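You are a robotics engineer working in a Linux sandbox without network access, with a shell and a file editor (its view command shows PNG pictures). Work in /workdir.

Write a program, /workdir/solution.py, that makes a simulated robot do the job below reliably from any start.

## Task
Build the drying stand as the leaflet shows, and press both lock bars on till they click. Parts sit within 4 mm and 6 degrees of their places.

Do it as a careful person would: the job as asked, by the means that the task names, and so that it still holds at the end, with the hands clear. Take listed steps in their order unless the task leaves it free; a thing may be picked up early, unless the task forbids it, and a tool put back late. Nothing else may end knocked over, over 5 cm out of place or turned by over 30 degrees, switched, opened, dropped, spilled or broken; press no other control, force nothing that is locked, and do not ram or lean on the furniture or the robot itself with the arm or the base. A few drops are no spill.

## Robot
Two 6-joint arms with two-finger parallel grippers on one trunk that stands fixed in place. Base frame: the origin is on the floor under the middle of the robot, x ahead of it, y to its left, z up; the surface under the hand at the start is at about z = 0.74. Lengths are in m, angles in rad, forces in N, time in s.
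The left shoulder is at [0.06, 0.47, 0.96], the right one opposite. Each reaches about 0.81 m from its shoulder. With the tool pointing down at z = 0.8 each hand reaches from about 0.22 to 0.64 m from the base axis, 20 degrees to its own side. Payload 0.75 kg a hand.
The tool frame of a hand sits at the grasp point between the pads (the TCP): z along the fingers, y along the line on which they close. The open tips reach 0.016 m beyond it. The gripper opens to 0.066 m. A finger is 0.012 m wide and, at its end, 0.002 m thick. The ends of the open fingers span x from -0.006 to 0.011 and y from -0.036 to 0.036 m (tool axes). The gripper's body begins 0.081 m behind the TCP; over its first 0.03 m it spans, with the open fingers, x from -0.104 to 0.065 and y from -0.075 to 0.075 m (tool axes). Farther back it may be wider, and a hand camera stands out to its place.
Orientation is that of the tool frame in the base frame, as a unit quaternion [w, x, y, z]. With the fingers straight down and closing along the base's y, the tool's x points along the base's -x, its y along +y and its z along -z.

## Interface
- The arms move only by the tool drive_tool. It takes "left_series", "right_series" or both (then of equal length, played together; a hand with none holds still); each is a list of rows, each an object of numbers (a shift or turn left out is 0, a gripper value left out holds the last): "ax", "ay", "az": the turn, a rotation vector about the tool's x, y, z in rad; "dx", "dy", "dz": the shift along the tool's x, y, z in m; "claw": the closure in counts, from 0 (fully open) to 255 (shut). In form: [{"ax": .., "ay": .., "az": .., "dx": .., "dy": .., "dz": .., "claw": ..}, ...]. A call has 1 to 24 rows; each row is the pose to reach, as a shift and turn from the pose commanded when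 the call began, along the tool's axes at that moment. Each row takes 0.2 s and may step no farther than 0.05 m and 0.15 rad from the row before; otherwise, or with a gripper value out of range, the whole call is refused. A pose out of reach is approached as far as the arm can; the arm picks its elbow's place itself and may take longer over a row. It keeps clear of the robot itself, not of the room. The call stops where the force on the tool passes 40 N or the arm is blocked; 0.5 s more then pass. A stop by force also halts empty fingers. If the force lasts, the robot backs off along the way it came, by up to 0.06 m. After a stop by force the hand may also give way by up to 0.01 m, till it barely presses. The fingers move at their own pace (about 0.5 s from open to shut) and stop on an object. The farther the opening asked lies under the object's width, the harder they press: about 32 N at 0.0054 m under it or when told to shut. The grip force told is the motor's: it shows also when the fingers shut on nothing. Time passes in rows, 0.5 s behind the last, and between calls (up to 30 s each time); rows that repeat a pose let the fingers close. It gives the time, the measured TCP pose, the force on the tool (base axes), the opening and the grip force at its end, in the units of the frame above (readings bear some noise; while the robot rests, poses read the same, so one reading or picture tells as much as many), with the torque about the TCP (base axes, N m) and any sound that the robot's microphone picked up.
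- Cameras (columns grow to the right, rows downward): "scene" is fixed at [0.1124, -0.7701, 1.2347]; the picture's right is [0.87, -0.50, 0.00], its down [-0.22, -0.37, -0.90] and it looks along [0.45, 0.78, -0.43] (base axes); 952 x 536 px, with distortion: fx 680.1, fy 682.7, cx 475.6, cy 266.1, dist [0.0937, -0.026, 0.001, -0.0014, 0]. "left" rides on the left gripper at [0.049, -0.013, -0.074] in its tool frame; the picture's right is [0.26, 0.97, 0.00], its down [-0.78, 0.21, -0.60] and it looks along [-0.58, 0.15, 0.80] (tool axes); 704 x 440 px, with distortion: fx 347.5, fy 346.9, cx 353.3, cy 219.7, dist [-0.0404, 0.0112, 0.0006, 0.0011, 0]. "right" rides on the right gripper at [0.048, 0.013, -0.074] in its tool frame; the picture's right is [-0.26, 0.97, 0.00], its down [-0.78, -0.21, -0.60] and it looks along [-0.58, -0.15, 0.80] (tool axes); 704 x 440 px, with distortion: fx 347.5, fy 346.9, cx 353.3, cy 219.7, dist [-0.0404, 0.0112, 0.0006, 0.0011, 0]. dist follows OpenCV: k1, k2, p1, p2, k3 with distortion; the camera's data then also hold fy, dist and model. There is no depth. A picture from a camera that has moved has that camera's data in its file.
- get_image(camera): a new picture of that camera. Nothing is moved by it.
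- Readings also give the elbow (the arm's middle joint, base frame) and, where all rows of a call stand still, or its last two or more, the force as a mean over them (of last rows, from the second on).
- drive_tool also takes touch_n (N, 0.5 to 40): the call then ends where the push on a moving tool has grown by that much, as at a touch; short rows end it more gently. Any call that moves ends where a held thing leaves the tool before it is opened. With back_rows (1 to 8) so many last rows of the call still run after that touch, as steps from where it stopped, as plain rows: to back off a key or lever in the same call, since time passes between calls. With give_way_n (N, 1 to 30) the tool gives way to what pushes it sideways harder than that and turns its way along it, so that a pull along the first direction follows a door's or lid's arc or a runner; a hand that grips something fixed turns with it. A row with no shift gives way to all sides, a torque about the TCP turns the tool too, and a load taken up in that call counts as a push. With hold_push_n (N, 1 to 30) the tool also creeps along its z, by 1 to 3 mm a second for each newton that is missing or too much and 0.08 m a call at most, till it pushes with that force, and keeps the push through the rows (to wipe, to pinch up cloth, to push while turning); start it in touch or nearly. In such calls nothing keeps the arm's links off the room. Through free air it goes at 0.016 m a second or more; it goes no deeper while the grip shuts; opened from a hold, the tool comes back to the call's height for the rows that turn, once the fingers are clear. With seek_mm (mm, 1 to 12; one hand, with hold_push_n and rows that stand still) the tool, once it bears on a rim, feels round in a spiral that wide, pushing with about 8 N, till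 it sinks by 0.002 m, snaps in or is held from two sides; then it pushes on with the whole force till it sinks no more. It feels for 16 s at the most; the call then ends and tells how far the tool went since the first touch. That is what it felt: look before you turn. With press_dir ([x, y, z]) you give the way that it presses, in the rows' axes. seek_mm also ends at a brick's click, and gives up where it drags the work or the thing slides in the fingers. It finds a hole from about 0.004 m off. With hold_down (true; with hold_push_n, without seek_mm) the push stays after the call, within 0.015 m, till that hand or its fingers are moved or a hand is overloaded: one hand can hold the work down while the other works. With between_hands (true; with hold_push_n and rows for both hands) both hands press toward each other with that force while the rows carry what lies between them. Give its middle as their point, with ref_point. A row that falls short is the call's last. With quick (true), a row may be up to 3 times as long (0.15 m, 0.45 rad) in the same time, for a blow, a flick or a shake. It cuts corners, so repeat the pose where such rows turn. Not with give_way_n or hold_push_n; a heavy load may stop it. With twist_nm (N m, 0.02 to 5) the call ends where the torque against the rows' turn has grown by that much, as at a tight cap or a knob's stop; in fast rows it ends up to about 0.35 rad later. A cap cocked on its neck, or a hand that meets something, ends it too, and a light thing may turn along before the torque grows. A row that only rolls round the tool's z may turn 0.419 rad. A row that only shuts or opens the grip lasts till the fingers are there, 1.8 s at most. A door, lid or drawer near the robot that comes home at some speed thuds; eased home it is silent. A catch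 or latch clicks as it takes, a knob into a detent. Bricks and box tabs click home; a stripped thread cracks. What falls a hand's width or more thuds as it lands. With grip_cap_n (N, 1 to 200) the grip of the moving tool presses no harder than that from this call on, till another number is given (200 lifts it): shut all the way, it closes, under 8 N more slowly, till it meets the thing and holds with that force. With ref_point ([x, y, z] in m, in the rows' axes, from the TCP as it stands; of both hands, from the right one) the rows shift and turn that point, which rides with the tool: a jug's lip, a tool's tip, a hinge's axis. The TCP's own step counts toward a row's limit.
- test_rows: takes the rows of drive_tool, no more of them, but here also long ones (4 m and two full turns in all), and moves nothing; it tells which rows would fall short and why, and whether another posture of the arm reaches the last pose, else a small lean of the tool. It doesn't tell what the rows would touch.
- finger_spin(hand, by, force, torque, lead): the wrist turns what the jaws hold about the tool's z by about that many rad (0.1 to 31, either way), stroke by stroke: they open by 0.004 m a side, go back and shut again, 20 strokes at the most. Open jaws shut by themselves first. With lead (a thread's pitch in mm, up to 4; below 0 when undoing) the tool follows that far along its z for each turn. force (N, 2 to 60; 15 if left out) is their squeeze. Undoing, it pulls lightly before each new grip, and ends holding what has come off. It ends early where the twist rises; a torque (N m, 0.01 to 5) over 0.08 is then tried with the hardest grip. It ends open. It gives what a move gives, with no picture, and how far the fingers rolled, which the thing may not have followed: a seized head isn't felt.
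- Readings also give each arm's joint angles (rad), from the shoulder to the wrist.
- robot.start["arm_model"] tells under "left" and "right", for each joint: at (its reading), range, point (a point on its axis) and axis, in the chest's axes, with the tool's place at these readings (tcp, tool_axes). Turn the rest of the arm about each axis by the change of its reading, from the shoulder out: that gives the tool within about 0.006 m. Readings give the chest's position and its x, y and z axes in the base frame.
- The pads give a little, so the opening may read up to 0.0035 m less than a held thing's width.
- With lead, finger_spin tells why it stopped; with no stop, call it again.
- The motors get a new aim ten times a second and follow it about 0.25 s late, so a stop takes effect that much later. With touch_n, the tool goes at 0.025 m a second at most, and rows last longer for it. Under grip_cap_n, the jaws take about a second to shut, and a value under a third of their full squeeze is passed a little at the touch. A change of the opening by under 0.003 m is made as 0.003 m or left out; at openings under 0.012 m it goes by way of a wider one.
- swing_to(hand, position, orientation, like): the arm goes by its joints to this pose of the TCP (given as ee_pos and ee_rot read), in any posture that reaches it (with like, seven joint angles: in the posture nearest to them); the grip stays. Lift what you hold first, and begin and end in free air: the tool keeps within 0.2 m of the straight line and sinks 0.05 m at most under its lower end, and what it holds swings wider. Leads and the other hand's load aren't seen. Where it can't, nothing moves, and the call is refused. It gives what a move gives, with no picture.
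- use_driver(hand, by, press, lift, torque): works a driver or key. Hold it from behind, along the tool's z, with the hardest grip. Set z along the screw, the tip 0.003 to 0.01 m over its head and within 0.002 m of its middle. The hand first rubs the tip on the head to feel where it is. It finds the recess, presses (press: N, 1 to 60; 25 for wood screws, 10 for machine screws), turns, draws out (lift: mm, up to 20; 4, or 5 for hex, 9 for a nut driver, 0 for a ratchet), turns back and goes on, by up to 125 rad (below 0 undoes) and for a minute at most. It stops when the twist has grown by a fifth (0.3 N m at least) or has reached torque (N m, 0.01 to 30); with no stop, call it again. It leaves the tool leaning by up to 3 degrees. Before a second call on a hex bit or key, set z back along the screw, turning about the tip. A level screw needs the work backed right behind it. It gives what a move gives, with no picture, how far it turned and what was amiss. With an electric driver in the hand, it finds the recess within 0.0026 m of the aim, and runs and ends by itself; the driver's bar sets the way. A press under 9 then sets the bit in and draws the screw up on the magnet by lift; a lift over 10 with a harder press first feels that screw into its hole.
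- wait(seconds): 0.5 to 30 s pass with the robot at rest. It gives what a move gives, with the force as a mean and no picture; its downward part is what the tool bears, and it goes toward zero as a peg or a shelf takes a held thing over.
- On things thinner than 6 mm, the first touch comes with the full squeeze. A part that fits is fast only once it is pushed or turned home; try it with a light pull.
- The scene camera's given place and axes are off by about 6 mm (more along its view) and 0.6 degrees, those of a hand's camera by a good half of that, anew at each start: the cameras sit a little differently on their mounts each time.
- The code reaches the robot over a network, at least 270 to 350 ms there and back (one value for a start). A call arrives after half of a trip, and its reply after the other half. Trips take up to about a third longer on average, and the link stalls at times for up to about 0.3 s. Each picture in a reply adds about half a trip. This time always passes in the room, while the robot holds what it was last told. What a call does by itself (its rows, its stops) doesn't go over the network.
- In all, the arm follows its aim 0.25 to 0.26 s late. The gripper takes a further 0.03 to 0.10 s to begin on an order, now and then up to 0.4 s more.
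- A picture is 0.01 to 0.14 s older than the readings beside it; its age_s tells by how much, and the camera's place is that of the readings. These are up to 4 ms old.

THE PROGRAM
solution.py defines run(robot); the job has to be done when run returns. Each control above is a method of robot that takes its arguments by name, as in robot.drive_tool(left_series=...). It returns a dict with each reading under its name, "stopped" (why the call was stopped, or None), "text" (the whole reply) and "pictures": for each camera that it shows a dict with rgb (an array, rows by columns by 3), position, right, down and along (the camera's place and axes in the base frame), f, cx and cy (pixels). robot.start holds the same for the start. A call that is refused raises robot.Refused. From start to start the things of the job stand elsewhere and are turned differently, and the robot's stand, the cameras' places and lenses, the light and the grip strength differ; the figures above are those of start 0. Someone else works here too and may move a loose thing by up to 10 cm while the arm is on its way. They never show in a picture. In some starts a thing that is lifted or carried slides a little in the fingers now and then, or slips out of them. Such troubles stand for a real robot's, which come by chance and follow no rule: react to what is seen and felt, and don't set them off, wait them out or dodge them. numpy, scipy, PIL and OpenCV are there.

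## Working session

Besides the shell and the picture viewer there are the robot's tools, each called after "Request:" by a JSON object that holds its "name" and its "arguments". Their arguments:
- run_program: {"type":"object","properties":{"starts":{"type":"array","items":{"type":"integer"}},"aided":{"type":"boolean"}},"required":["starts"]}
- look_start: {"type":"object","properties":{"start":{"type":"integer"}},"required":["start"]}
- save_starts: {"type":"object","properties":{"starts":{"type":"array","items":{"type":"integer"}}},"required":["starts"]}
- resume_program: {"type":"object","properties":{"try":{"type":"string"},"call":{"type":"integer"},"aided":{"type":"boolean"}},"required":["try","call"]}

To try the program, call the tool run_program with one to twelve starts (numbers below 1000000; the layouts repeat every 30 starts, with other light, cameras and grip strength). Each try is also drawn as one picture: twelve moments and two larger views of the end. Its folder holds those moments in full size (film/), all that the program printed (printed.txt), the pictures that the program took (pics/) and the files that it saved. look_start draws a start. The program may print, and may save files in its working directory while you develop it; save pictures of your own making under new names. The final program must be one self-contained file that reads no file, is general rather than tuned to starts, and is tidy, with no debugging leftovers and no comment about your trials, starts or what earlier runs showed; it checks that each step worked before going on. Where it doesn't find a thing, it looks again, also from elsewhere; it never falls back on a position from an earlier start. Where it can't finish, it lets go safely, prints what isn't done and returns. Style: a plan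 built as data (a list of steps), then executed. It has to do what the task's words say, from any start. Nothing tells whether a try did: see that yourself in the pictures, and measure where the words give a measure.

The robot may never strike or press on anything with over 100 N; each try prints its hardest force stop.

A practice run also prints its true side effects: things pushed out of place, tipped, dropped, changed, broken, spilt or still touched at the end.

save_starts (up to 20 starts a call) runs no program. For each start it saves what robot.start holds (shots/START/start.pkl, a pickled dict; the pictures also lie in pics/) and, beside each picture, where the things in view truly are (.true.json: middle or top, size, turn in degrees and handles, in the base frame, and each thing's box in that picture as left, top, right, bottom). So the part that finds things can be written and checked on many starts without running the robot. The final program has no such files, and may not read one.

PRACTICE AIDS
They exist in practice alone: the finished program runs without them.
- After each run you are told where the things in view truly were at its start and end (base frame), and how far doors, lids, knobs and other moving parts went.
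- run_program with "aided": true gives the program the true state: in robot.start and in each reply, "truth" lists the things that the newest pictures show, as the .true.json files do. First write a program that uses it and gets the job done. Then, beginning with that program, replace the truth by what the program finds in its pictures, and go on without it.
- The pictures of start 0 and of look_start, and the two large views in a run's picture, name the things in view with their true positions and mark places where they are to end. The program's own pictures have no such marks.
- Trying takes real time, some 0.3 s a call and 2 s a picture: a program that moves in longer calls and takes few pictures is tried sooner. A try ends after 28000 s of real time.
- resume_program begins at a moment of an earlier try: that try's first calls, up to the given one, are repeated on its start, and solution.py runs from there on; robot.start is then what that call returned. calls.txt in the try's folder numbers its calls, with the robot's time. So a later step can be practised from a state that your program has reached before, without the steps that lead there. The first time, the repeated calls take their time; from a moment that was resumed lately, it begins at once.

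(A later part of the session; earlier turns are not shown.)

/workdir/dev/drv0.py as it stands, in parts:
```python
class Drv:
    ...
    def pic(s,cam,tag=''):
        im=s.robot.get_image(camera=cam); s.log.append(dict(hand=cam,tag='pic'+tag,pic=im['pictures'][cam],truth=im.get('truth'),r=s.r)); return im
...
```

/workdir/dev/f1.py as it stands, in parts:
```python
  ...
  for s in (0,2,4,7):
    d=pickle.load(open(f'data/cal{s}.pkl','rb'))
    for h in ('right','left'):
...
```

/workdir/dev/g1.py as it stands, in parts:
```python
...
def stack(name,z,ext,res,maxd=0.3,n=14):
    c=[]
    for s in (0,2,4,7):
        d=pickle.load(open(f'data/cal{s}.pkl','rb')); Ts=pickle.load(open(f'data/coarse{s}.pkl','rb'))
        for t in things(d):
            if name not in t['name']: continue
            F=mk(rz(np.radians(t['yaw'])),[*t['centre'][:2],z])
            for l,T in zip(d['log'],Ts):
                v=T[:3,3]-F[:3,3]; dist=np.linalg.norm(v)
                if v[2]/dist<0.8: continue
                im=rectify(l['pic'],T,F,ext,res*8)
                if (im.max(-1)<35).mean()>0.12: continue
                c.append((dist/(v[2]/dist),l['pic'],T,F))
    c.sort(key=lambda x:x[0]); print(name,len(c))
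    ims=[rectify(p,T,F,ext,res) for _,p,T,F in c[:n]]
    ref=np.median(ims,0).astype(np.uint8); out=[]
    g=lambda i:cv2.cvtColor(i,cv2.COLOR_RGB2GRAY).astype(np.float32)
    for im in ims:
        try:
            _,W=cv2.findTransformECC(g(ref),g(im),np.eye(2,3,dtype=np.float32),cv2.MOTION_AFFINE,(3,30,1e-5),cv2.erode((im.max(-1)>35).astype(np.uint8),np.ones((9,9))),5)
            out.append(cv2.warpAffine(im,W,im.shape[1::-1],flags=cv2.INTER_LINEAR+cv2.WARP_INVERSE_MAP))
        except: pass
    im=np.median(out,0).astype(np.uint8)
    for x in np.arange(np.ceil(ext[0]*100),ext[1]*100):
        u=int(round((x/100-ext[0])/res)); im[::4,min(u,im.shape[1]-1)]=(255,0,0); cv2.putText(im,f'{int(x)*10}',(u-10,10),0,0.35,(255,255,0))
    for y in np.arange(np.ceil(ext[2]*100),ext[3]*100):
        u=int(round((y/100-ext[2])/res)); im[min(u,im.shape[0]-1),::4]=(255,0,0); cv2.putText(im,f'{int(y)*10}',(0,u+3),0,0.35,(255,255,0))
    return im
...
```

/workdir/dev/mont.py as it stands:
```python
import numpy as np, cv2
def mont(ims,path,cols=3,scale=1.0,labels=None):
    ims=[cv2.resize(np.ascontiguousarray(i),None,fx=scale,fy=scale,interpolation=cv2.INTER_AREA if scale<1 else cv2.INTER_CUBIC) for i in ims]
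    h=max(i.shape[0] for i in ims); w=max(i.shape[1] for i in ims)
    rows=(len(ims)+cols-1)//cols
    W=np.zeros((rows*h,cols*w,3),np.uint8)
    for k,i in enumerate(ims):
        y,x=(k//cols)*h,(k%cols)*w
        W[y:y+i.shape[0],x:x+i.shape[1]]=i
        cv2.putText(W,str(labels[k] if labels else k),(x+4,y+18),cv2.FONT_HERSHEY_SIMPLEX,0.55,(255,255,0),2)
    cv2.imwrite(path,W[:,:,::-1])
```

View /workdir/dev/v.png

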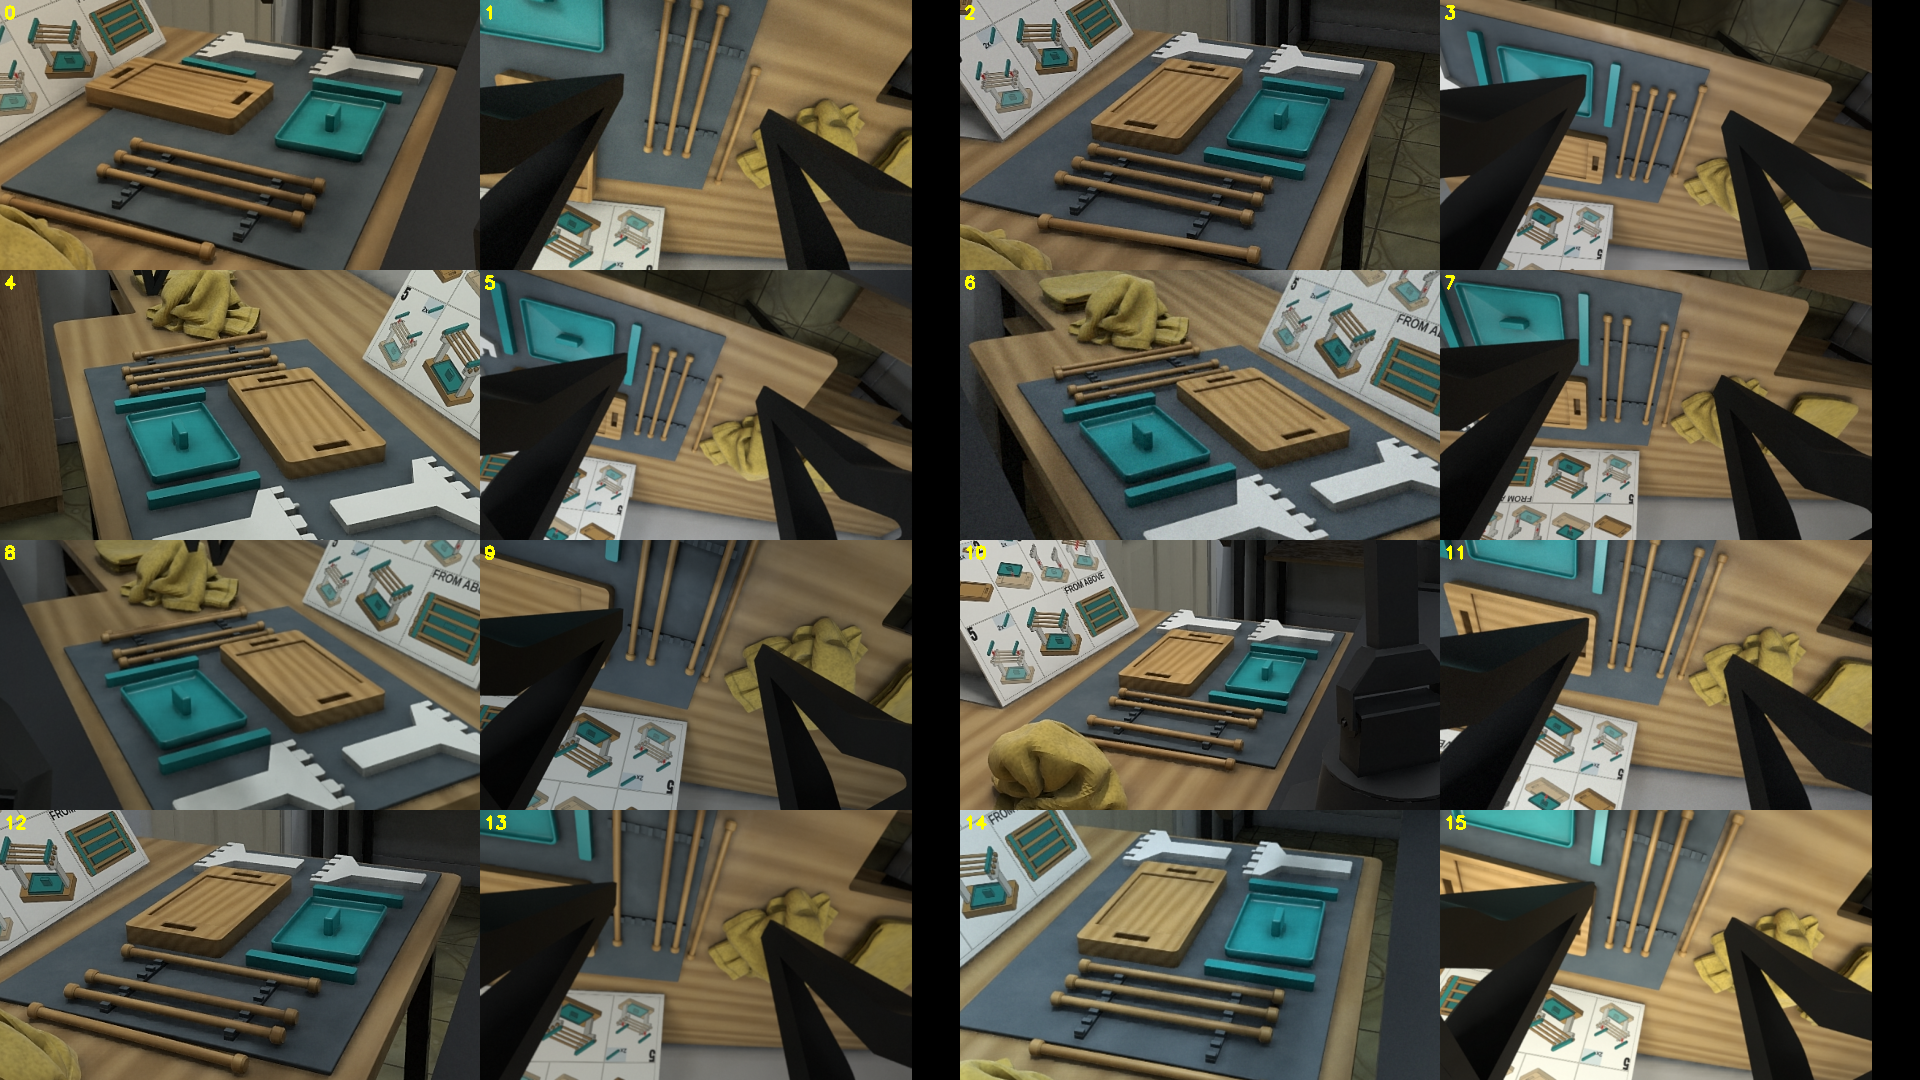

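```bash
cd /workdir/dev/src; cat > a_geom.py <<'EOF'
"""Builds the drying stand: tray, two uprights, four rails, two lock bars.

The poses of the parts, the cameras and the arms' reading errors are kept in
one Kalman filter that is fed by matching the parts' outlines to pictures.
The job is a list of steps (PLAN, at the end); each step is looked at before
it is done and checked afterwards.
"""
import itertools

import cv2
import numpy as np
from scipy.spatial import ConvexHull

cv2.setNumThreads(1)

MM = 0.001
DEG = np.pi / 180
TABLE_Z = 0.74
UP = np.array([0.0, 0.0, 1.0])


# --------------------------------------------------------------------------
# Poses (4 x 4 matrices) and twists (shift, turn)
# --------------------------------------------------------------------------

def shift(x=0.0, y=0.0, z=0.0):
    pose = np.eye(4)
    pose[:3, 3] = x, y, z
    return pose


def turn(axis, angle):
    i, j = {"x": (1, 2), "y": (2, 0), "z": (0, 1)}[axis]
    pose = np.eye(4)
    pose[i, i] = pose[j, j] = np.cos(angle)
    pose[j, i] = np.sin(angle)
    pose[i, j] = -pose[j, i]
    return pose


def invert(pose):
    out = np.eye(4)
    out[:3, :3] = pose[:3, :3].T
    out[:3, 3] = -pose[:3, 3] @ pose[:3, :3]
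    return out


def from_twist(twist):
    pose = shift(*twist[:3])
    pose[:3, :3] = cv2.Rodrigues(np.array(twist[3:], float))[0]
    return pose


def to_twist(pose):
    return np.r_[pose[:3, 3], cv2.Rodrigues(pose[:3, :3].copy())[0].ravel()]


def apply(pose, points):
    return np.asarray(points, float) @ pose[:3, :3].T + pose[:3, 3]


def adjoint(pose):
    """Maps a twist in the pose's own axes to one about the world's origin."""
    out = np.zeros((6, 6))
    out[:3, :3] = out[3:, 3:] = pose[:3, :3]
    out[:3, 3:] = np.cross(pose[:3, 3], pose[:3, :3].T).T
    return out


def between(start, end, share):
    return start @ from_twist(share * to_twist(invert(start) @ end))


def apart(one, other):
    """Distance and angle between two poses."""
    twist = to_twist(invert(one) @ other)
    return np.linalg.norm(twist[:3]), np.linalg.norm(twist[3:])


def heading(pose, axis=0):
    return np.arctan2(pose[1, axis], pose[0, axis])


def wrap(angle):
    return (angle + np.pi) % (2 * np.pi) - np.pi


def unit(vectors):
    return vectors / (np.linalg.norm(vectors, axis=-1, keepdims=True) + 1e-12)


def dot(one, other):
    return (one * other).sum(-1)


def step(value):
    return 0.5 + 0.5 * np.tanh(0.5 * value)


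def spread(shifts, turns):
    """Covariance of a twist from its deviations in mm and degrees."""
    return np.diag(np.r_[np.ones(3) * shifts * MM, np.ones(3) * turns * DEG] ** 2)


def own_axes(pose, covariance):
    """A twist's covariance, given along the world's axes, along the pose's."""
    both = np.kron(np.eye(2), pose[:3, :3])
    return both.T @ covariance @ both


EOF
cat > b_shapes.py <<'EOF'
# --------------------------------------------------------------------------
# The parts' shapes
# --------------------------------------------------------------------------

BOARD = np.array([390, 560, 6]) * MM
BASE = np.array([240, 132, 24]) * MM
TRAY = np.array([160, 110, 12]) * MM
HANDLE = np.array([40, 10, 28]) * MM
BAR = np.array([16, 130, 14]) * MM
SLOT_X = 100 * MM
RECESS_DEPTH = 4 * MM
UPRIGHT_THICK = 12 * MM
STEM_WIDTH = 44 * MM
UPRIGHT_TOP = 158 * MM
PEG_HEIGHT = 7 * MM
NOTCH_Z = 144 * MM
NOTCH_Y = np.array([-48, -16, 16, 48]) * MM
RAIL_RADIUS = 5 * MM
KNOB_RADIUS = 8 * MM
SAMPLE_STEP = 1.5 * MM


def rectangle(length, width, radius=0.0):
    """Counter-clockwise outline, with rounded corners if a radius is given."""
    points = []
    for quarter, signs in enumerate([(1, 1), (-1, 1), (-1, -1), (1, -1)]):
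        centre = np.multiply(signs, [length / 2 - radius, width / 2 - radius])
        for angle in (quarter + np.linspace(0, 1, 4 if radius else 1)) * np.pi / 2:
            points.append(centre + radius * np.array([np.cos(angle), np.sin(angle)]))
    return np.array(points)


def lift(outline, height):
    return np.c_[outline, np.full(len(outline), height)]


def corners(xs, ys, zs):
    return np.array(list(itertools.product(xs, ys, zs)), float)


def along(start, end, spacing=SAMPLE_STEP):
    count = max(1, round(np.linalg.norm(end - start) / spacing))
    return start + np.outer((np.arange(count) + 0.5) / count, end - start)


def thinning_rank(count):
    """Numbers in [0, 1) such that those below any bound lie evenly spread."""
    return np.arange(count) * 0.6180339887 % 1


class Shape:
    """Edge samples, rods and convex solids of a rigid thing, in its own axes.

    An edge sample holds its point, its tangent, the normals of the two faces
    that meet there and a vector across each of these faces.
    """

    def __init__(self, colour=None, margin=0.0):
        self.colour = colour
        self.margin = margin
        self.edges = np.zeros((0, 6, 3))
        self.is_rim = np.zeros(0, bool)
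        self.rods = []
        self.planes = np.zeros((0, 12, 4))
        self.vertices = np.zeros((0, 3))

    def edge(self, start, end, normals, across, rim=False):
        rest = [unit(end - start), *normals, *across]
        samples = np.array([[point, *rest] for point in along(start, end)])
        self.edges = np.concatenate([self.edges, samples])
        self.is_rim = np.r_[self.is_rim, np.full(len(samples), rim)]

    def solid(self, points):
        planes = np.unique(ConvexHull(points).equations.round(6), axis=0)
        self.planes = np.concatenate([self.planes, [np.resize(planes, (12, 4))]])
        self.vertices = np.concatenate([self.vertices, points])
        return self

    def slab(self, outline, low, high, frame=np.eye(4)):
        return self.solid(apply(frame, np.r_[lift(outline, low), lift(outline, high)]))

    def prism(self, outline, low, high, frame=np.eye(4)):
        axis = frame[:3, 2]
        rise = axis * (high - low)
        ring = apply(frame, lift(outline, low))
        for before, start, end in zip(np.roll(ring, 1, 0), ring, np.roll(ring, -1, 0)):
            out, out_before = unit(np.cross([end - start, start - before], axis))
            across = -out * min(30 * MM, np.ptp(ring @ out))
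            self.edge(start, end, (-axis, out), (across, rise))
            self.edge(start + rise, end + rise, (axis, out), (across, -rise))
            if out @ out_before < 0.75:
                self.edge(start, start + rise, (out_before, out), (before - start, end - start))
        return self

    def block(self, size, radius=0.0, low=0.0):
        self.prism(rectangle(*size[:2], radius), low, size[2])
        return self.slab(rectangle(*size[:2], radius)[[0, 3, 4, 7, 8, 11, 12, 15] if radius else ...], low, size[2])

    def pocket(self, outline, height, depth):
        ring = lift(outline, height)
        for start, end in zip(ring, np.roll(ring, -1, 0)):
            out = unit(np.cross(end - start, UP))
            self.edge(start, end, (UP, -out), (out * 10 * MM, -UP * depth), rim=True)

    def rod(self, start, end, radius):
        """A cylinder along x."""
        self.rods.append((start, end, radius))
        angles = np.arange(8) * np.pi / 4
        return self.slab(radius * np.c_[np.cos(angles), np.sin(angles)], start, end, turn("y", np.pi / 2))

    def outline(self, eye):
        """The edges that face an eye, as columns: point, tangent, vector across
        the face within, across the face beyond, difference of their normals,
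        whether the shape ends there, and a rank for thinning."""
        point, tangent, normal_a, normal_b, across_a, across_b = self.edges.transpose(1, 0, 2)
        sees_a, sees_b = dot(normal_a, eye - point) > 0, dot(normal_b, eye - point) > 0
        both = (sees_a & sees_b)[:, None]
        columns = [point, tangent, np.where(sees_a[:, None], across_a, across_b), across_b * both,
                   np.where(self.is_rim[:, None], normal_a, (normal_a - normal_b) * both),
                   ~both[:, 0] & ~self.is_rim, thinning_rank(len(point))]
        parts = [[column[sees_a | sees_b] for column in columns]]
        axis = np.array([1.0, 0.0, 0.0])
        radial = eye * [0, 1, 1]
        toward, side = unit(radial), unit(np.cross(axis, radial))
        for start, end, radius in self.rods:
            near = min(radius / (np.linalg.norm(radial) + 1e-9), 0.9)
            lines = []
            for sign in (1, -1):
                out = radius * (near * toward + sign * np.sqrt(1 - near ** 2) * side)
                lines.append((along(axis * start, axis * end) + out, axis, -2 * out))
            if start * end > 0:
                tip = max(start, end, key=abs)
                bulge = -toward if (eye[0] - tip) * tip > 0 else toward
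                for angle in np.linspace(-0.9, 0.9, 9):
                    out = np.cos(angle) * bulge + np.sin(angle) * side
                    rim = axis * tip + (radius - 1.0 * MM) * out
                    lines.append((rim[None], np.cross(axis, out), -axis * np.sign(tip) * (end - start)))
            for points, direction, across in lines:
                zero = np.zeros_like(points)
                parts.append([points, zero + direction, zero + across, zero, zero,
                              np.ones(len(points), bool), thinning_rank(len(points))])
        return [np.concatenate(column) for column in zip(*parts)]


def base_shape():
    shape = Shape("wood").block(BASE, 8 * MM)
    for side in (1, -1):
        shape.pocket(rectangle(13 * MM, 45 * MM) + [side * SLOT_X, 0], BASE[2], BASE[2])
    return shape


def tray_shape():
    shape = Shape("teal").block(TRAY, 8 * MM)
    return shape.slab(rectangle(*HANDLE[:2]), 0, HANDLE[2])


def upright_shape():
    half = [(22, 0), (22, 106), (65, 130), (65, 158)]
    for notch in (48, 16):
        half += [(notch + 8, 158), (notch + 5.5, 155), (notch + 5.5, 144),
                 (notch - 5.5, 144), (notch - 5.5, 155), (notch - 8, 158)]
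    frame = turn("y", np.pi / 2) @ turn("z", np.pi / 2)
    faces = (-UPRIGHT_THICK / 2, UPRIGHT_THICK / 2, frame)

    def mirrored(points):
        return np.r_[points, np.multiply(points, [-1, 1])[::-1]] * MM

    shape = Shape("white").prism(mirrored(half), *faces)
    shape.slab(mirrored(half[:2]), *faces).slab(mirrored(half[1:3] + [(65, 144)]), *faces)
    for middle, width in [(0, 21), (32, 21), (-32, 21), (59.25, 11.5), (-59.25, 11.5)]:
        shape.slab((rectangle(width, 14) + [middle, 150]) * MM, *faces)
    return shape


def rail_shape():
    shape = Shape("wood").rod(-110 * MM, 110 * MM, RAIL_RADIUS)
    return shape.rod(110 * MM, 122 * MM, KNOB_RADIUS).rod(-122 * MM, -110 * MM, KNOB_RADIUS)


def board_shape():
    shape = Shape("grey").prism(rectangle(*BOARD[:2]), -BOARD[2], 0.0)
    shape.vertices = lift(rectangle(*BOARD[:2]), 0.0)
    return shape


FINGER = dict(tip_top=[5.0, 0, 16], tip_low=[-5.0, 0, 16], low=[-13.5, 0, -49], top=[21, 0, -44],
              tip_out=[5.0, 2, 16], top_out=[19.5, 20, -42])


def finger_shape(side):
    """One finger in the tool's axes, with its pad at y = 0."""
    flip = np.array([1, side, 1]) * MM
    at = {name: np.multiply(point, flip) for name, point in FINGER.items()}
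    shape = Shape("dark", margin=1.2 * MM)
    pad = np.array([0.0, -side, 0.0])
    front = unit(np.cross(at["top"] - at["tip_top"], [0, 1, 0]))
    back = unit(np.cross([0, 1, 0], at["low"] - at["tip_low"]))
    outer = unit(np.cross([side, 0, 0], at["top_out"] - at["tip_out"]))
    wide = 10 * MM
    shape.edge(at["tip_top"], at["tip_low"], (pad, UP), (-UP * wide, -pad * wide))
    shape.edge(at["tip_low"], at["low"], (pad, back), (-back * wide, -pad * wide))
    shape.edge(at["tip_out"], at["top_out"], (front, outer), (pad * wide, -front * wide))
    profile = [at[name] for name in ("tip_top", "tip_low", "low", "top")]
    thick = [np.array([0, 2 + 18 * (16 - point[2] / MM) / 58, 0]) * flip for point in profile]
    shape.solid(np.r_[profile, np.add(profile, thick)])
    knuckle = [(20, -42), (28, -50), (31, -57), (29, -63), (18, -80), (-18, -80), (-13, -49)]
    return shape.solid(np.array([(x, y, z) for x, z in knuckle for y in (0, 22)]) * flip)


SHAPES = {"base": base_shape(), "tray": tray_shape(), "upright": upright_shape(), "rail": rail_shape(),
          "bar": Shape("teal").block(BAR), "board": board_shape()}


EOF
cat > c_filter.py <<'EOF'
# --------------------------------------------------------------------------
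# The filter: a tree of frames with uncertain poses
# --------------------------------------------------------------------------

class Belief:
    """Mean and covariance of all frames' deviations from their nominal poses."""

    def __init__(self):
        self.mean = np.zeros(0)
        self.cov = np.zeros((0, 0))

    def extend(self, covariance):
        count = len(covariance)
        block = slice(len(self.mean), len(self.mean) + count)
        self.mean = np.pad(self.mean, (0, count))
        self.cov = np.pad(self.cov, (0, count))
        self.cov[block, block] = covariance
        return block

    def substitute(self, block, rows):
        """Makes a block's errors the given linear function of all errors."""
        change = np.eye(len(self.mean))
        change[block] = rows
        self.cov = change @ self.cov @ change.T

    def measure(self, rows, misses, variances):
        gain = self.cov @ rows.T @ np.linalg.inv(rows @ self.cov @ rows.T + np.diag(variances))
        self.mean = self.mean + gain @ misses
        self.cov = self.cov - gain @ rows @ self.cov
        self.cov = (self.cov + self.cov.T) / 2


class Frame:
    """A frame in its parent (or the world): nominal pose times an estimated twist."""

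    def __init__(self, belief, nominal, covariance=np.zeros((0, 0)), parent=None, shape=None):
        self.belief = belief
        self.nominal = nominal
        self.parent = parent
        self.shape = shape
        self.block = belief.extend(covariance)
        self.basis = np.eye(6, len(covariance))

    @property
    def local(self):
        return self.nominal @ from_twist(self.basis @ self.belief.mean[self.block])

    @property
    def pose(self):
        return self.parent.pose @ self.local if self.parent else self.local

    def jacobian(self):
        """The frame's twist about the world's origin for each entry of the belief."""
        rows = self.parent.jacobian() if self.parent else np.zeros((6, len(self.belief.mean)))
        rows[:, self.block] += adjoint(self.pose) @ self.basis
        return rows

    def rows(self, other=None):
        """The same along its own axes, against another frame."""
        return adjoint(invert(self.pose)) @ (self.jacobian() - (other.jacobian() if other else 0))

    def doubt(self, other=None):
        rows = self.rows(other)
        return rows @ self.belief.cov @ rows.T

    def attach(self, parent):
        """Rides with another parent from now on."""
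        pose = self.pose
        self.belief.substitute(self.block, self.rows(parent))
        self.parent = parent
        self.put(pose)

    def put(self, pose, covariance=None):
        """Sets the pose; with a covariance, all that was known of it is forgotten."""
        self.nominal = invert(self.parent.pose) @ pose if self.parent else pose
        self.belief.mean[self.block] = 0
        if covariance is not None:
            self.belief.substitute(self.block, 0)
            self.loosen(covariance)

    def loosen(self, covariance):
        self.belief.cov[self.block, self.block] += covariance


EOF
cat > d_vision.py <<'EOF'
# --------------------------------------------------------------------------
# Pictures, and matching outlines to them
# --------------------------------------------------------------------------

COLOUR_AXES = np.array([[0.4, 0.4, 0.2], [1.2, -1.2, 0.0], [0.5, 0.5, -1.0]], np.float32)
BOARD_TINT = np.array([0.86, 1.0, 1.11])


class Picture:
    """A picture with its lens, its camera's frame and how well each pixel fits each colour."""

    def __init__(self, data, camera, grey=None):
        self.camera = camera
        self.focal = np.array([data["f"], data.get("fy", data["f"])])
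        self.centre = np.array([data["cx"], data["cy"]])
        self.dist = np.array(data.get("dist", np.zeros(5)), float)
        self.rgb = cv2.GaussianBlur(np.asarray(data["rgb"], np.float32), (0, 0), 0.7)
        self.size = np.array(self.rgb.shape[1::-1])
        self.classify(80 * BOARD_TINT if grey is None else grey)

    def classify(self, grey):
        """Colour maps, balanced by the colour that the board has in this picture."""
        self.grey = grey
        balanced = self.rgb * (80 * BOARD_TINT / grey).astype(np.float32)
        red, green, blue = cv2.split(balanced)
        high, low = np.maximum(np.maximum(red, green), blue), np.minimum(np.minimum(red, green), blue)
        teal = step(((green - red) / (green + 15) - np.interp(green, [90, 170], [0.27, 0.14]).astype(np.float32)) / 0.025)
        warmth = (red - blue) / (high + 15)
        self.colours = {
            "teal": teal,
            "wood": step((warmth - 0.22) / 0.04) * step(((red - green) / (red + 15) - 0.06) / 0.02),
            "white": step((low - 105) / 8) * step((0.14 - (high - low) / (high + 1)) / 0.02),
            "grey": step((-0.06 - warmth) / 0.025) * (1 - teal) * step((high - 45) / 5) * step((140 - high) / 8),
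            "dark": step((52 - high) / 5) * step((16 - high + low) / 3),
        }

    def project(self, points, pose=None):
        """Pixels of world points, and their depths."""
        seen = apply(invert(self.camera.pose if pose is None else pose), points)
        depth = seen[..., 2]
        x, y = np.moveaxis(seen[..., :2] / np.maximum(depth, 1e-3)[..., None], -1, 0)
        k1, k2, p1, p2, k3 = self.dist
        square = np.minimum(x * x + y * y, 2.0)
        radial = 1 + square * (k1 + square * (k2 + square * k3))
        bent = np.stack([x * radial + 2 * p1 * x * y + p2 * (square + 2 * x * x),
                         y * radial + p1 * (square + 2 * y * y) + 2 * p2 * x * y], -1)
        return bent * self.focal + self.centre, depth

    def slopes(self, points):
        """Pixels of world points, and how they change as the points shift."""
        pixels, depth = self.project(points[:, None] + np.r_[np.zeros((1, 3)), np.eye(3) * 1e-5])
        return pixels[:, 0], (pixels[:, 1:] - pixels[:, :1]).transpose(0, 2, 1) / 1e-5, depth[:, 0]

    def holds(self, pixels, border=4):
        return ((pixels > border) & (pixels < self.size - 1 - border)).all(-1)


def sample(image, pixels):
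    """Interpolated values at a two-dimensional array of pixels; zero outside."""
    return cv2.remap(image, np.clip(pixels, -9, 9999).astype(np.float32), None, cv2.INTER_LINEAR)


def hidden(points, eye, things):
    """Which points have a solid between them and the eye."""
    blocked = np.zeros(len(points), bool)
    for thing in things:
        shape = thing.shape
        if not len(shape.planes):
            continue
        into = invert(thing.pose)
        starts, end = apply(into, points), apply(into, eye)
        middle = shape.vertices.mean(0)
        reach = np.linalg.norm(shape.vertices - middle, axis=1).max() + shape.margin
        near = np.linalg.norm(np.cross(unit(starts - end), middle - end), axis=1) < reach
        near &= ~blocked
        margin = np.where(np.linalg.norm(starts[near] - end, axis=1) > 0, shape.margin, 0)[:, None, None] - 0.3 * MM
        normals, offsets = shape.planes[..., :3], shape.planes[..., 3]
        first = np.einsum("ni,skj->nsk", starts[near], normals[..., :0]) if False else np.tensordot(starts[near], normals, (1, 2)) + offsets - margin
        rate = normals @ end + offsets - margin - first
        share = -first / np.where(np.abs(rate) < 1e-9, 1e-9, rate)
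        enter = np.where(rate <= -1e-9, share, 0).max(-1)
        leave = np.where(rate > -1e-9, share, 1).min(-1)
        blocked[near] = (np.maximum(enter, 0) < np.minimum(leave, 1)).any(-1)
    return blocked


class Sighting:
    """The edges of one thing that one picture should show."""

    def __init__(self, picture, thing, solids, border=4, spacing=4.0):
        self.picture, self.thing = picture, thing
        pose, eye = thing.pose, picture.camera.pose[:3, 3]
        point, tangent, within, beyond, shade, ends, rank = thing.shape.outline(apply(invert(pose), eye))
        pixels, slopes, depth = picture.slopes(apply(pose, point))
        slopes = slopes @ pose[:3, :3]
        run = np.einsum("nij,nj->ni", slopes, tangent)
        across = np.einsum("ni,nij->nj", unit(run[:, ::-1] * [1, -1]), slopes)
        width_in, width_out = np.abs(dot(across, within)), np.abs(dot(across, beyond))
        keep = (depth > 10 * MM) & picture.holds(pixels, border)
        keep &= rank * spacing < np.linalg.norm(run, axis=1) * SAMPLE_STEP
        keep &= np.maximum(width_in, width_out) > 3.0
        own = Frame(Belief(), pose, shape=thing.shape)
        if thing.shape.margin:
            others = [solid for solid in solids if solid is not thing]
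        else:
            others = [solid for solid in solids if solid is not thing] + [own]
        keep[keep] = ~hidden(apply(pose, point[keep]), eye, others)
        # A face seen edge-on merges with its neighbour's edge.
        sliver = np.where(beyond.any(1), np.minimum(width_in, width_out), np.inf) <= 3.0
        swap = (sliver & (width_out > width_in))[:, None]
        self.points, self.tangents = point[keep], tangent[keep]
        self.within = np.where(swap, beyond, within)[keep]
        self.ends = (ends | sliver)[keep]
        self.brighter = np.where(sliver, 0, shade @ pose[2, :3])[keep]
        self.trust = np.where(sliver, 1 / (1 + 0.3 * np.minimum(width_in, width_out) ** 2), 1)[keep]
        self.support = 0.0

    def __len__(self):
        return len(self.points)

    def lay_out(self):
        """Pixels, outward normals and pixel motion for a twist in the thing's axes."""
        pose = self.thing.pose
        pixels, slopes, _ = self.picture.slopes(apply(pose, self.points))
        slopes = slopes @ pose[:3, :3]
        normals = unit(np.einsum("nij,nj->ni", slopes, self.tangents)[:, ::-1] * [1, -1])
        normals *= -np.sign(np.einsum("ni,nij,nj->n", normals, slopes, self.within))[:, None]
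        return pixels, normals, np.concatenate([slopes, np.cross(self.points[:, None], slopes)], -1)

    def match(self, width):
        """Looks across each edge sample, about a width of pixels far, for the edge.
        Gives the information matrix and vector for the thing's twist."""
        pixels, normals, motion = self.lay_out()
        reach = int(np.ceil(2.5 * width)) + 3
        offsets = np.arange(-reach, reach + 1.0)
        line = pixels[:, None] + offsets[None, :, None] * normals[:, None]
        side = (normals[:, ::-1] * [1.3, -1.3])[:, None]
        rgb = sum(sample(self.picture.rgb, line + k * side) for k in (-1, 0, 1)) / 3
        colour = sample(self.picture.colours[self.thing.shape.colour], line)
        change = (rgb[:, 2:] - rgb[:, :-2]) @ COLOUR_AXES.T
        strength = np.linalg.norm(change, axis=-1)
        before, middle, after = strength[:, :-2], strength[:, 1:-1], strength[:, 2:]
        peak = (middle >= before) & (middle > after) & self.picture.holds(line[:, 2:-2], 2)
        place = offsets[2:-2] + np.clip(0.5 * (after - before) / (2 * middle - before - after + 1e-6), -0.5, 0.5)
        contrast = middle / (rgb[:, 2:-2].mean(-1) + 30)
        inside, outside = colour[:, :-4], colour[:, 4:]
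        darkens = change[:, 1:-1, 0] * self.brighter[:, None] < 0.25 * middle
        fits = np.where(self.ends[:, None], (0.15 + 0.85 * inside) * (1 - 0.7 * outside),
                        (0.15 + 0.85 * np.maximum(inside, outside)) * np.where(darkens, 1, 0.1))
        quality = peak * fits * contrast ** 3 / (contrast ** 3 + 0.1 ** 3)
        score = quality * np.exp(-0.5 * (place / width) ** 2)
        rows = np.arange(len(self))
        best = (score * np.sqrt(contrast)).argmax(1)
        miss, score = place[rows, best], score[rows, best]
        found = score / (score + 0.12)
        self.support = found.mean()
        self.found, self.miss = found, miss
        weight = found * self.trust * np.minimum(contrast[rows, best] / 0.2, 1) / max(width, 1.2) ** 2
        # The last column lets a bright or dark outline swell as a whole.
        slope = np.c_[np.einsum("ni,nij->nj", normals, motion), np.where(self.ends, 1, np.sign(self.brighter.round(1)))]
        matrix, vector = slope.T @ (slope * weight[:, None]), slope.T @ (weight * miss)
        swell = matrix[:6, 6] / (matrix[6, 6] + 1 / 0.35 ** 2)
        matrix, vector = matrix[:6, :6] - np.outer(swell, matrix[6, :6]), vector[:6] - swell * vector[6]
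        # Errors that all samples share do not average out.
        damping = 1 / (1 + weight.sum() / 60)
        return matrix * damping, vector * damping


def search(belief, sightings, rows, rng):
    """Moves the belief's mean, along what the given rows leave open, to where
    the colours within and beyond the outlines agree best with the pictures."""
    covariance = rows @ belief.cov @ rows.T + 1e-12 * np.eye(len(rows))
    modes = belief.cov @ rows.T @ np.linalg.inv(np.linalg.cholesky(covariance)).T
    layers = []
    for sighting in sightings:
        pixels, normals, motion = (array[sighting.ends] for array in sighting.lay_out())
        if len(pixels):
            pick = slice(None, None, 1 + len(pixels) // 90)
            moves = motion[pick] @ sighting.thing.rows(sighting.picture.camera) @ modes
            layers.append((sighting.picture.colours[sighting.thing.shape.colour], pixels[pick], normals[pick], moves))
    if not layers:
        return modes
    moves = np.concatenate([np.einsum("ni,nij->nj", layer[2], layer[3]) for layer in layers])
    best, scatter = np.zeros(len(rows)), np.eye(len(rows)) * 1.5
    for count in [1500] + [400] * 9:
        width = np.sqrt(dot(moves @ scatter, moves).mean())
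        if width < 1.5:
            break
        tries = rng.multivariate_normal(best, scatter, count)
        tries[0] = best
        score = -0.5 * dot(tries, tries)
        for colour, pixels, normals, motion in layers:
            moved = pixels + np.tensordot(tries, motion, (1, 2))
            for gap in (2.0, np.clip(0.5 * width, 3.0, 9.0)):
                within, beyond = sample(colour, moved - gap * normals), sample(colour, moved + gap * normals)
                score += 0.5 * (within * (1.2 - beyond) - 0.2 * beyond).sum(1)
        elite = tries[np.argsort(-score)[:25]]
        best, scatter = elite[:6].mean(0), np.cov(elite.T) * 1.2 + 1e-9 * np.eye(len(rows))
    belief.mean = belief.mean + modes @ best
    return modes


def refine(belief, prior, sightings, widths):
    """Iterated Kalman update from a prior (mean, covariance) by the edges."""
    mean, covariance = prior
    posterior = covariance
    for width in widths:
        matrix, vector = np.zeros_like(covariance), np.zeros_like(mean)
        for sighting in sightings:
            part, pull = sighting.match(width)
            rows = sighting.thing.rows(sighting.picture.camera)
            matrix += rows.T @ part @ rows
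            vector += rows.T @ pull
        posterior = np.linalg.solve(np.eye(len(mean)) + covariance @ matrix, covariance)
        belief.mean = mean + posterior @ (vector + matrix @ (belief.mean - mean))
    belief.cov = (posterior + posterior.T) / 2


EOF
cd ..; cat > lib.py <<'EOF'
import glob, os, sys, pickle, json, time
os.environ.setdefault('OPENBLAS_NUM_THREADS','1')
for _f in sorted(glob.glob(os.path.dirname(os.path.abspath(__file__))+'/src/[a-x]_*.py')): exec(compile(open(_f).read(),_f,'exec'))
from mont import mont
np.set_printoptions(suppress=True,linewidth=200,precision=4)
def camT(p):
    u,s,vt=np.linalg.svd(np.array([p['right'],p['down'],p['along']]).T); T=shift(*p['position']); T[:3,:3]=u@vt; return T
KIND={'bamboo stand base':'base','drip tray':'tray','stand upright':'upright','bamboo rail':'rail','lock bar':'bar','stand parts board':'board'}
def true_poses(th):
    out={}
    for t in th:
        k=KIND.get(t['name'])
        if not k: continue
        T=shift(*t['centre'])@turn('z',t['yaw']*DEG)
        if k=='upright': T=shift(*t['centre'])@turn('y',np.pi/2)@shift(z=-0.0815)
        elif k=='board': T=shift(*t['centre'][:2],0.746)
        elif k!='rail': T=T@shift(z=-t['size'][2]/2)
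        out[(k,tuple(t['centre']))]=(k,T)
    return list(out.values())
def drawS(pic,S,scale=1):
    im=cv2.resize(np.clip(pic.rgb,0,255).astype(np.uint8),None,fx=scale,fy=scale,interpolation=cv2.INTER_CUBIC)
    for s in S:
        if s.picture is not pic or not len(s): continue
        u,n,_=s.lay_out(); f=getattr(s,'found',np.zeros(len(u)))
        for a,b in zip((u+0.5)*scale-0.5,f):
            if abs(a).max()<5000: cv2.circle(im,(int(a[0]*8),int(a[1]*8)),7,(255,0,255) if b>0.5 else (255,255,0),-1,cv2.LINE_AA,3)
    return im
EOF
cat > c1.py <<'EOF'
from lib import *
ims=[]
for s in (0,2,4,7):
    d=pickle.load(open(f'data/cal{s}.pkl','rb')); Ts=pickle.load(open(f'data/coarse{s}.pkl','rb'))
    B=Belief(); parts=[]
    for k,T in true_poses(d['start']['truth']):
        f=Frame(B,T,own_axes(T,spread(np.array([1,1,.02])*(0.05 if k in('base','board') else 1),np.array([.01,.01,0.02 if k in('base','board') else 0.7]))),shape=SHAPES[k]); f.kind=k; parts.append(f)
    cam=Frame(B,np.eye(4),spread(1,1)); out=[]; sup={}; t0=time.time()
    for rep in range(2):
      out=[]
      for i,(l,T) in enumerate(zip(d['log'],Ts)):
        cam.put(T,spread(6,2)); pic=Picture(l['pic'],cam); prior=(B.mean.copy(),B.cov.copy())
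        dark=cv2.dilate((pic.rgb.max(-1)<30).astype(np.uint8),np.ones((9,9)))
        for w in ([4,3,2],[1.5,1.2,1,1]):
            S=[x for x in (Sighting(pic,p,parts) for p in parts) if len(x)>5]
            refine(B,prior,S,w)
        out.append((cam.pose,cam.doubt())); Ts[i]=cam.pose
        for x in S: sup.setdefault(x.thing.kind,[]).append((x.support,np.sqrt((x.found*x.miss**2).sum()/(x.found.sum()+1e-9)),(x.found*x.miss*x.ends).sum()/((x.found*x.ends).sum()+1e-9)))
        if rep and i in (12,) : ims.append(drawS(pic,S,1.3))
    print(s,(time.time()-t0)/88,{k:np.median(v,0).round(2).tolist() for k,v in sup.items()})
    if s==2:
        for p in parts: print(p.kind,B.mean[p.block]*1e3)
    pickle.dump((out,[(p.kind,p.pose) for p in parts]),open(f'data/fine{s}.pkl','wb'))
mont(ims,'v.png',2)
EOF
python3 c1.py
```

```text
0 0.1575004350055348 {'base': [0.65, 0.5, 0.2], 'tray': [0.64, 0.86, 0.68], 'upright': [0.68, 0.54, 0.13], 'bar': [0.76, 0.49, -0.15], 'board': [0.52, 0.6, -0.22], 'rail': [0.61, 0.69, -0.48]}
2 0.1613749699159102 {'base': [0.68, 0.55, 0.27], 'tray': [0.68, 0.77, 0.55], 'upright': [0.63, 0.52, 0.16], 'bar': [0.84, 0.44, -0.17], 'board': [0.59, 0.58, -0.28], 'rail': [0.58, 0.74, -0.53]}
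base [-0.0327  0.0464 -0.0002  0.2065 -0.1643  0.0054]
tray [0.0983 0.0815 0.2168 0.0907 0.0689 0.2637]
upright [ 0.0131 -0.4448 -2.3658 -0.9751  0.0709 -0.1216]
upright [-0.0157 -0.6097 -1.8851 -1.7372 -0.167  -0.044 ]
rail [ 0.4364  0.5009  0.0257 -0.     -0.0473  1.7496]
rail [ 0.2298  0.2775 -0.0033  0.     -0.0534  0.9576]
rail [0.2136 0.1117 0.013  0.     0.0014 1.3847]
rail [ 0.2254 -0.0605  0.0396  0.      0.0193  0.3178]
bar [-0.091  -0.0449 -0.0937  0.0177  0.0354  0.8382]
bar [ 0.2243 -0.1296 -0.013   0.0351 -0.0558 -0.5304]
board [-0.0392 -0.0329 -0.0002 -0.0864 -0.6913  0.0269]
4 0.16213116320696744 {'base': [0.73, 0.5, 0.22], 'tray': [0.65, 0.84, 0.31], 'upright': [0.6, 0.46, 0.03], 'bar': [0.83, 0.42, -0.16], 'board': [0.59, 0.49, -0.13], 'rail': [0.52, 0.6, -0.36]}
7 0.15851810845461758 {'base': [0.63, 0.48, 0.24], 'tray': [0.65, 0.73, 0.53], 'upright': [0.63, 0.42, 0.01], 'rail': [0.66, 0.62, -0.44], 'bar': [0.85, 0.41, -0.17], 'board': [0.62, 0.56, -0.27]}
```

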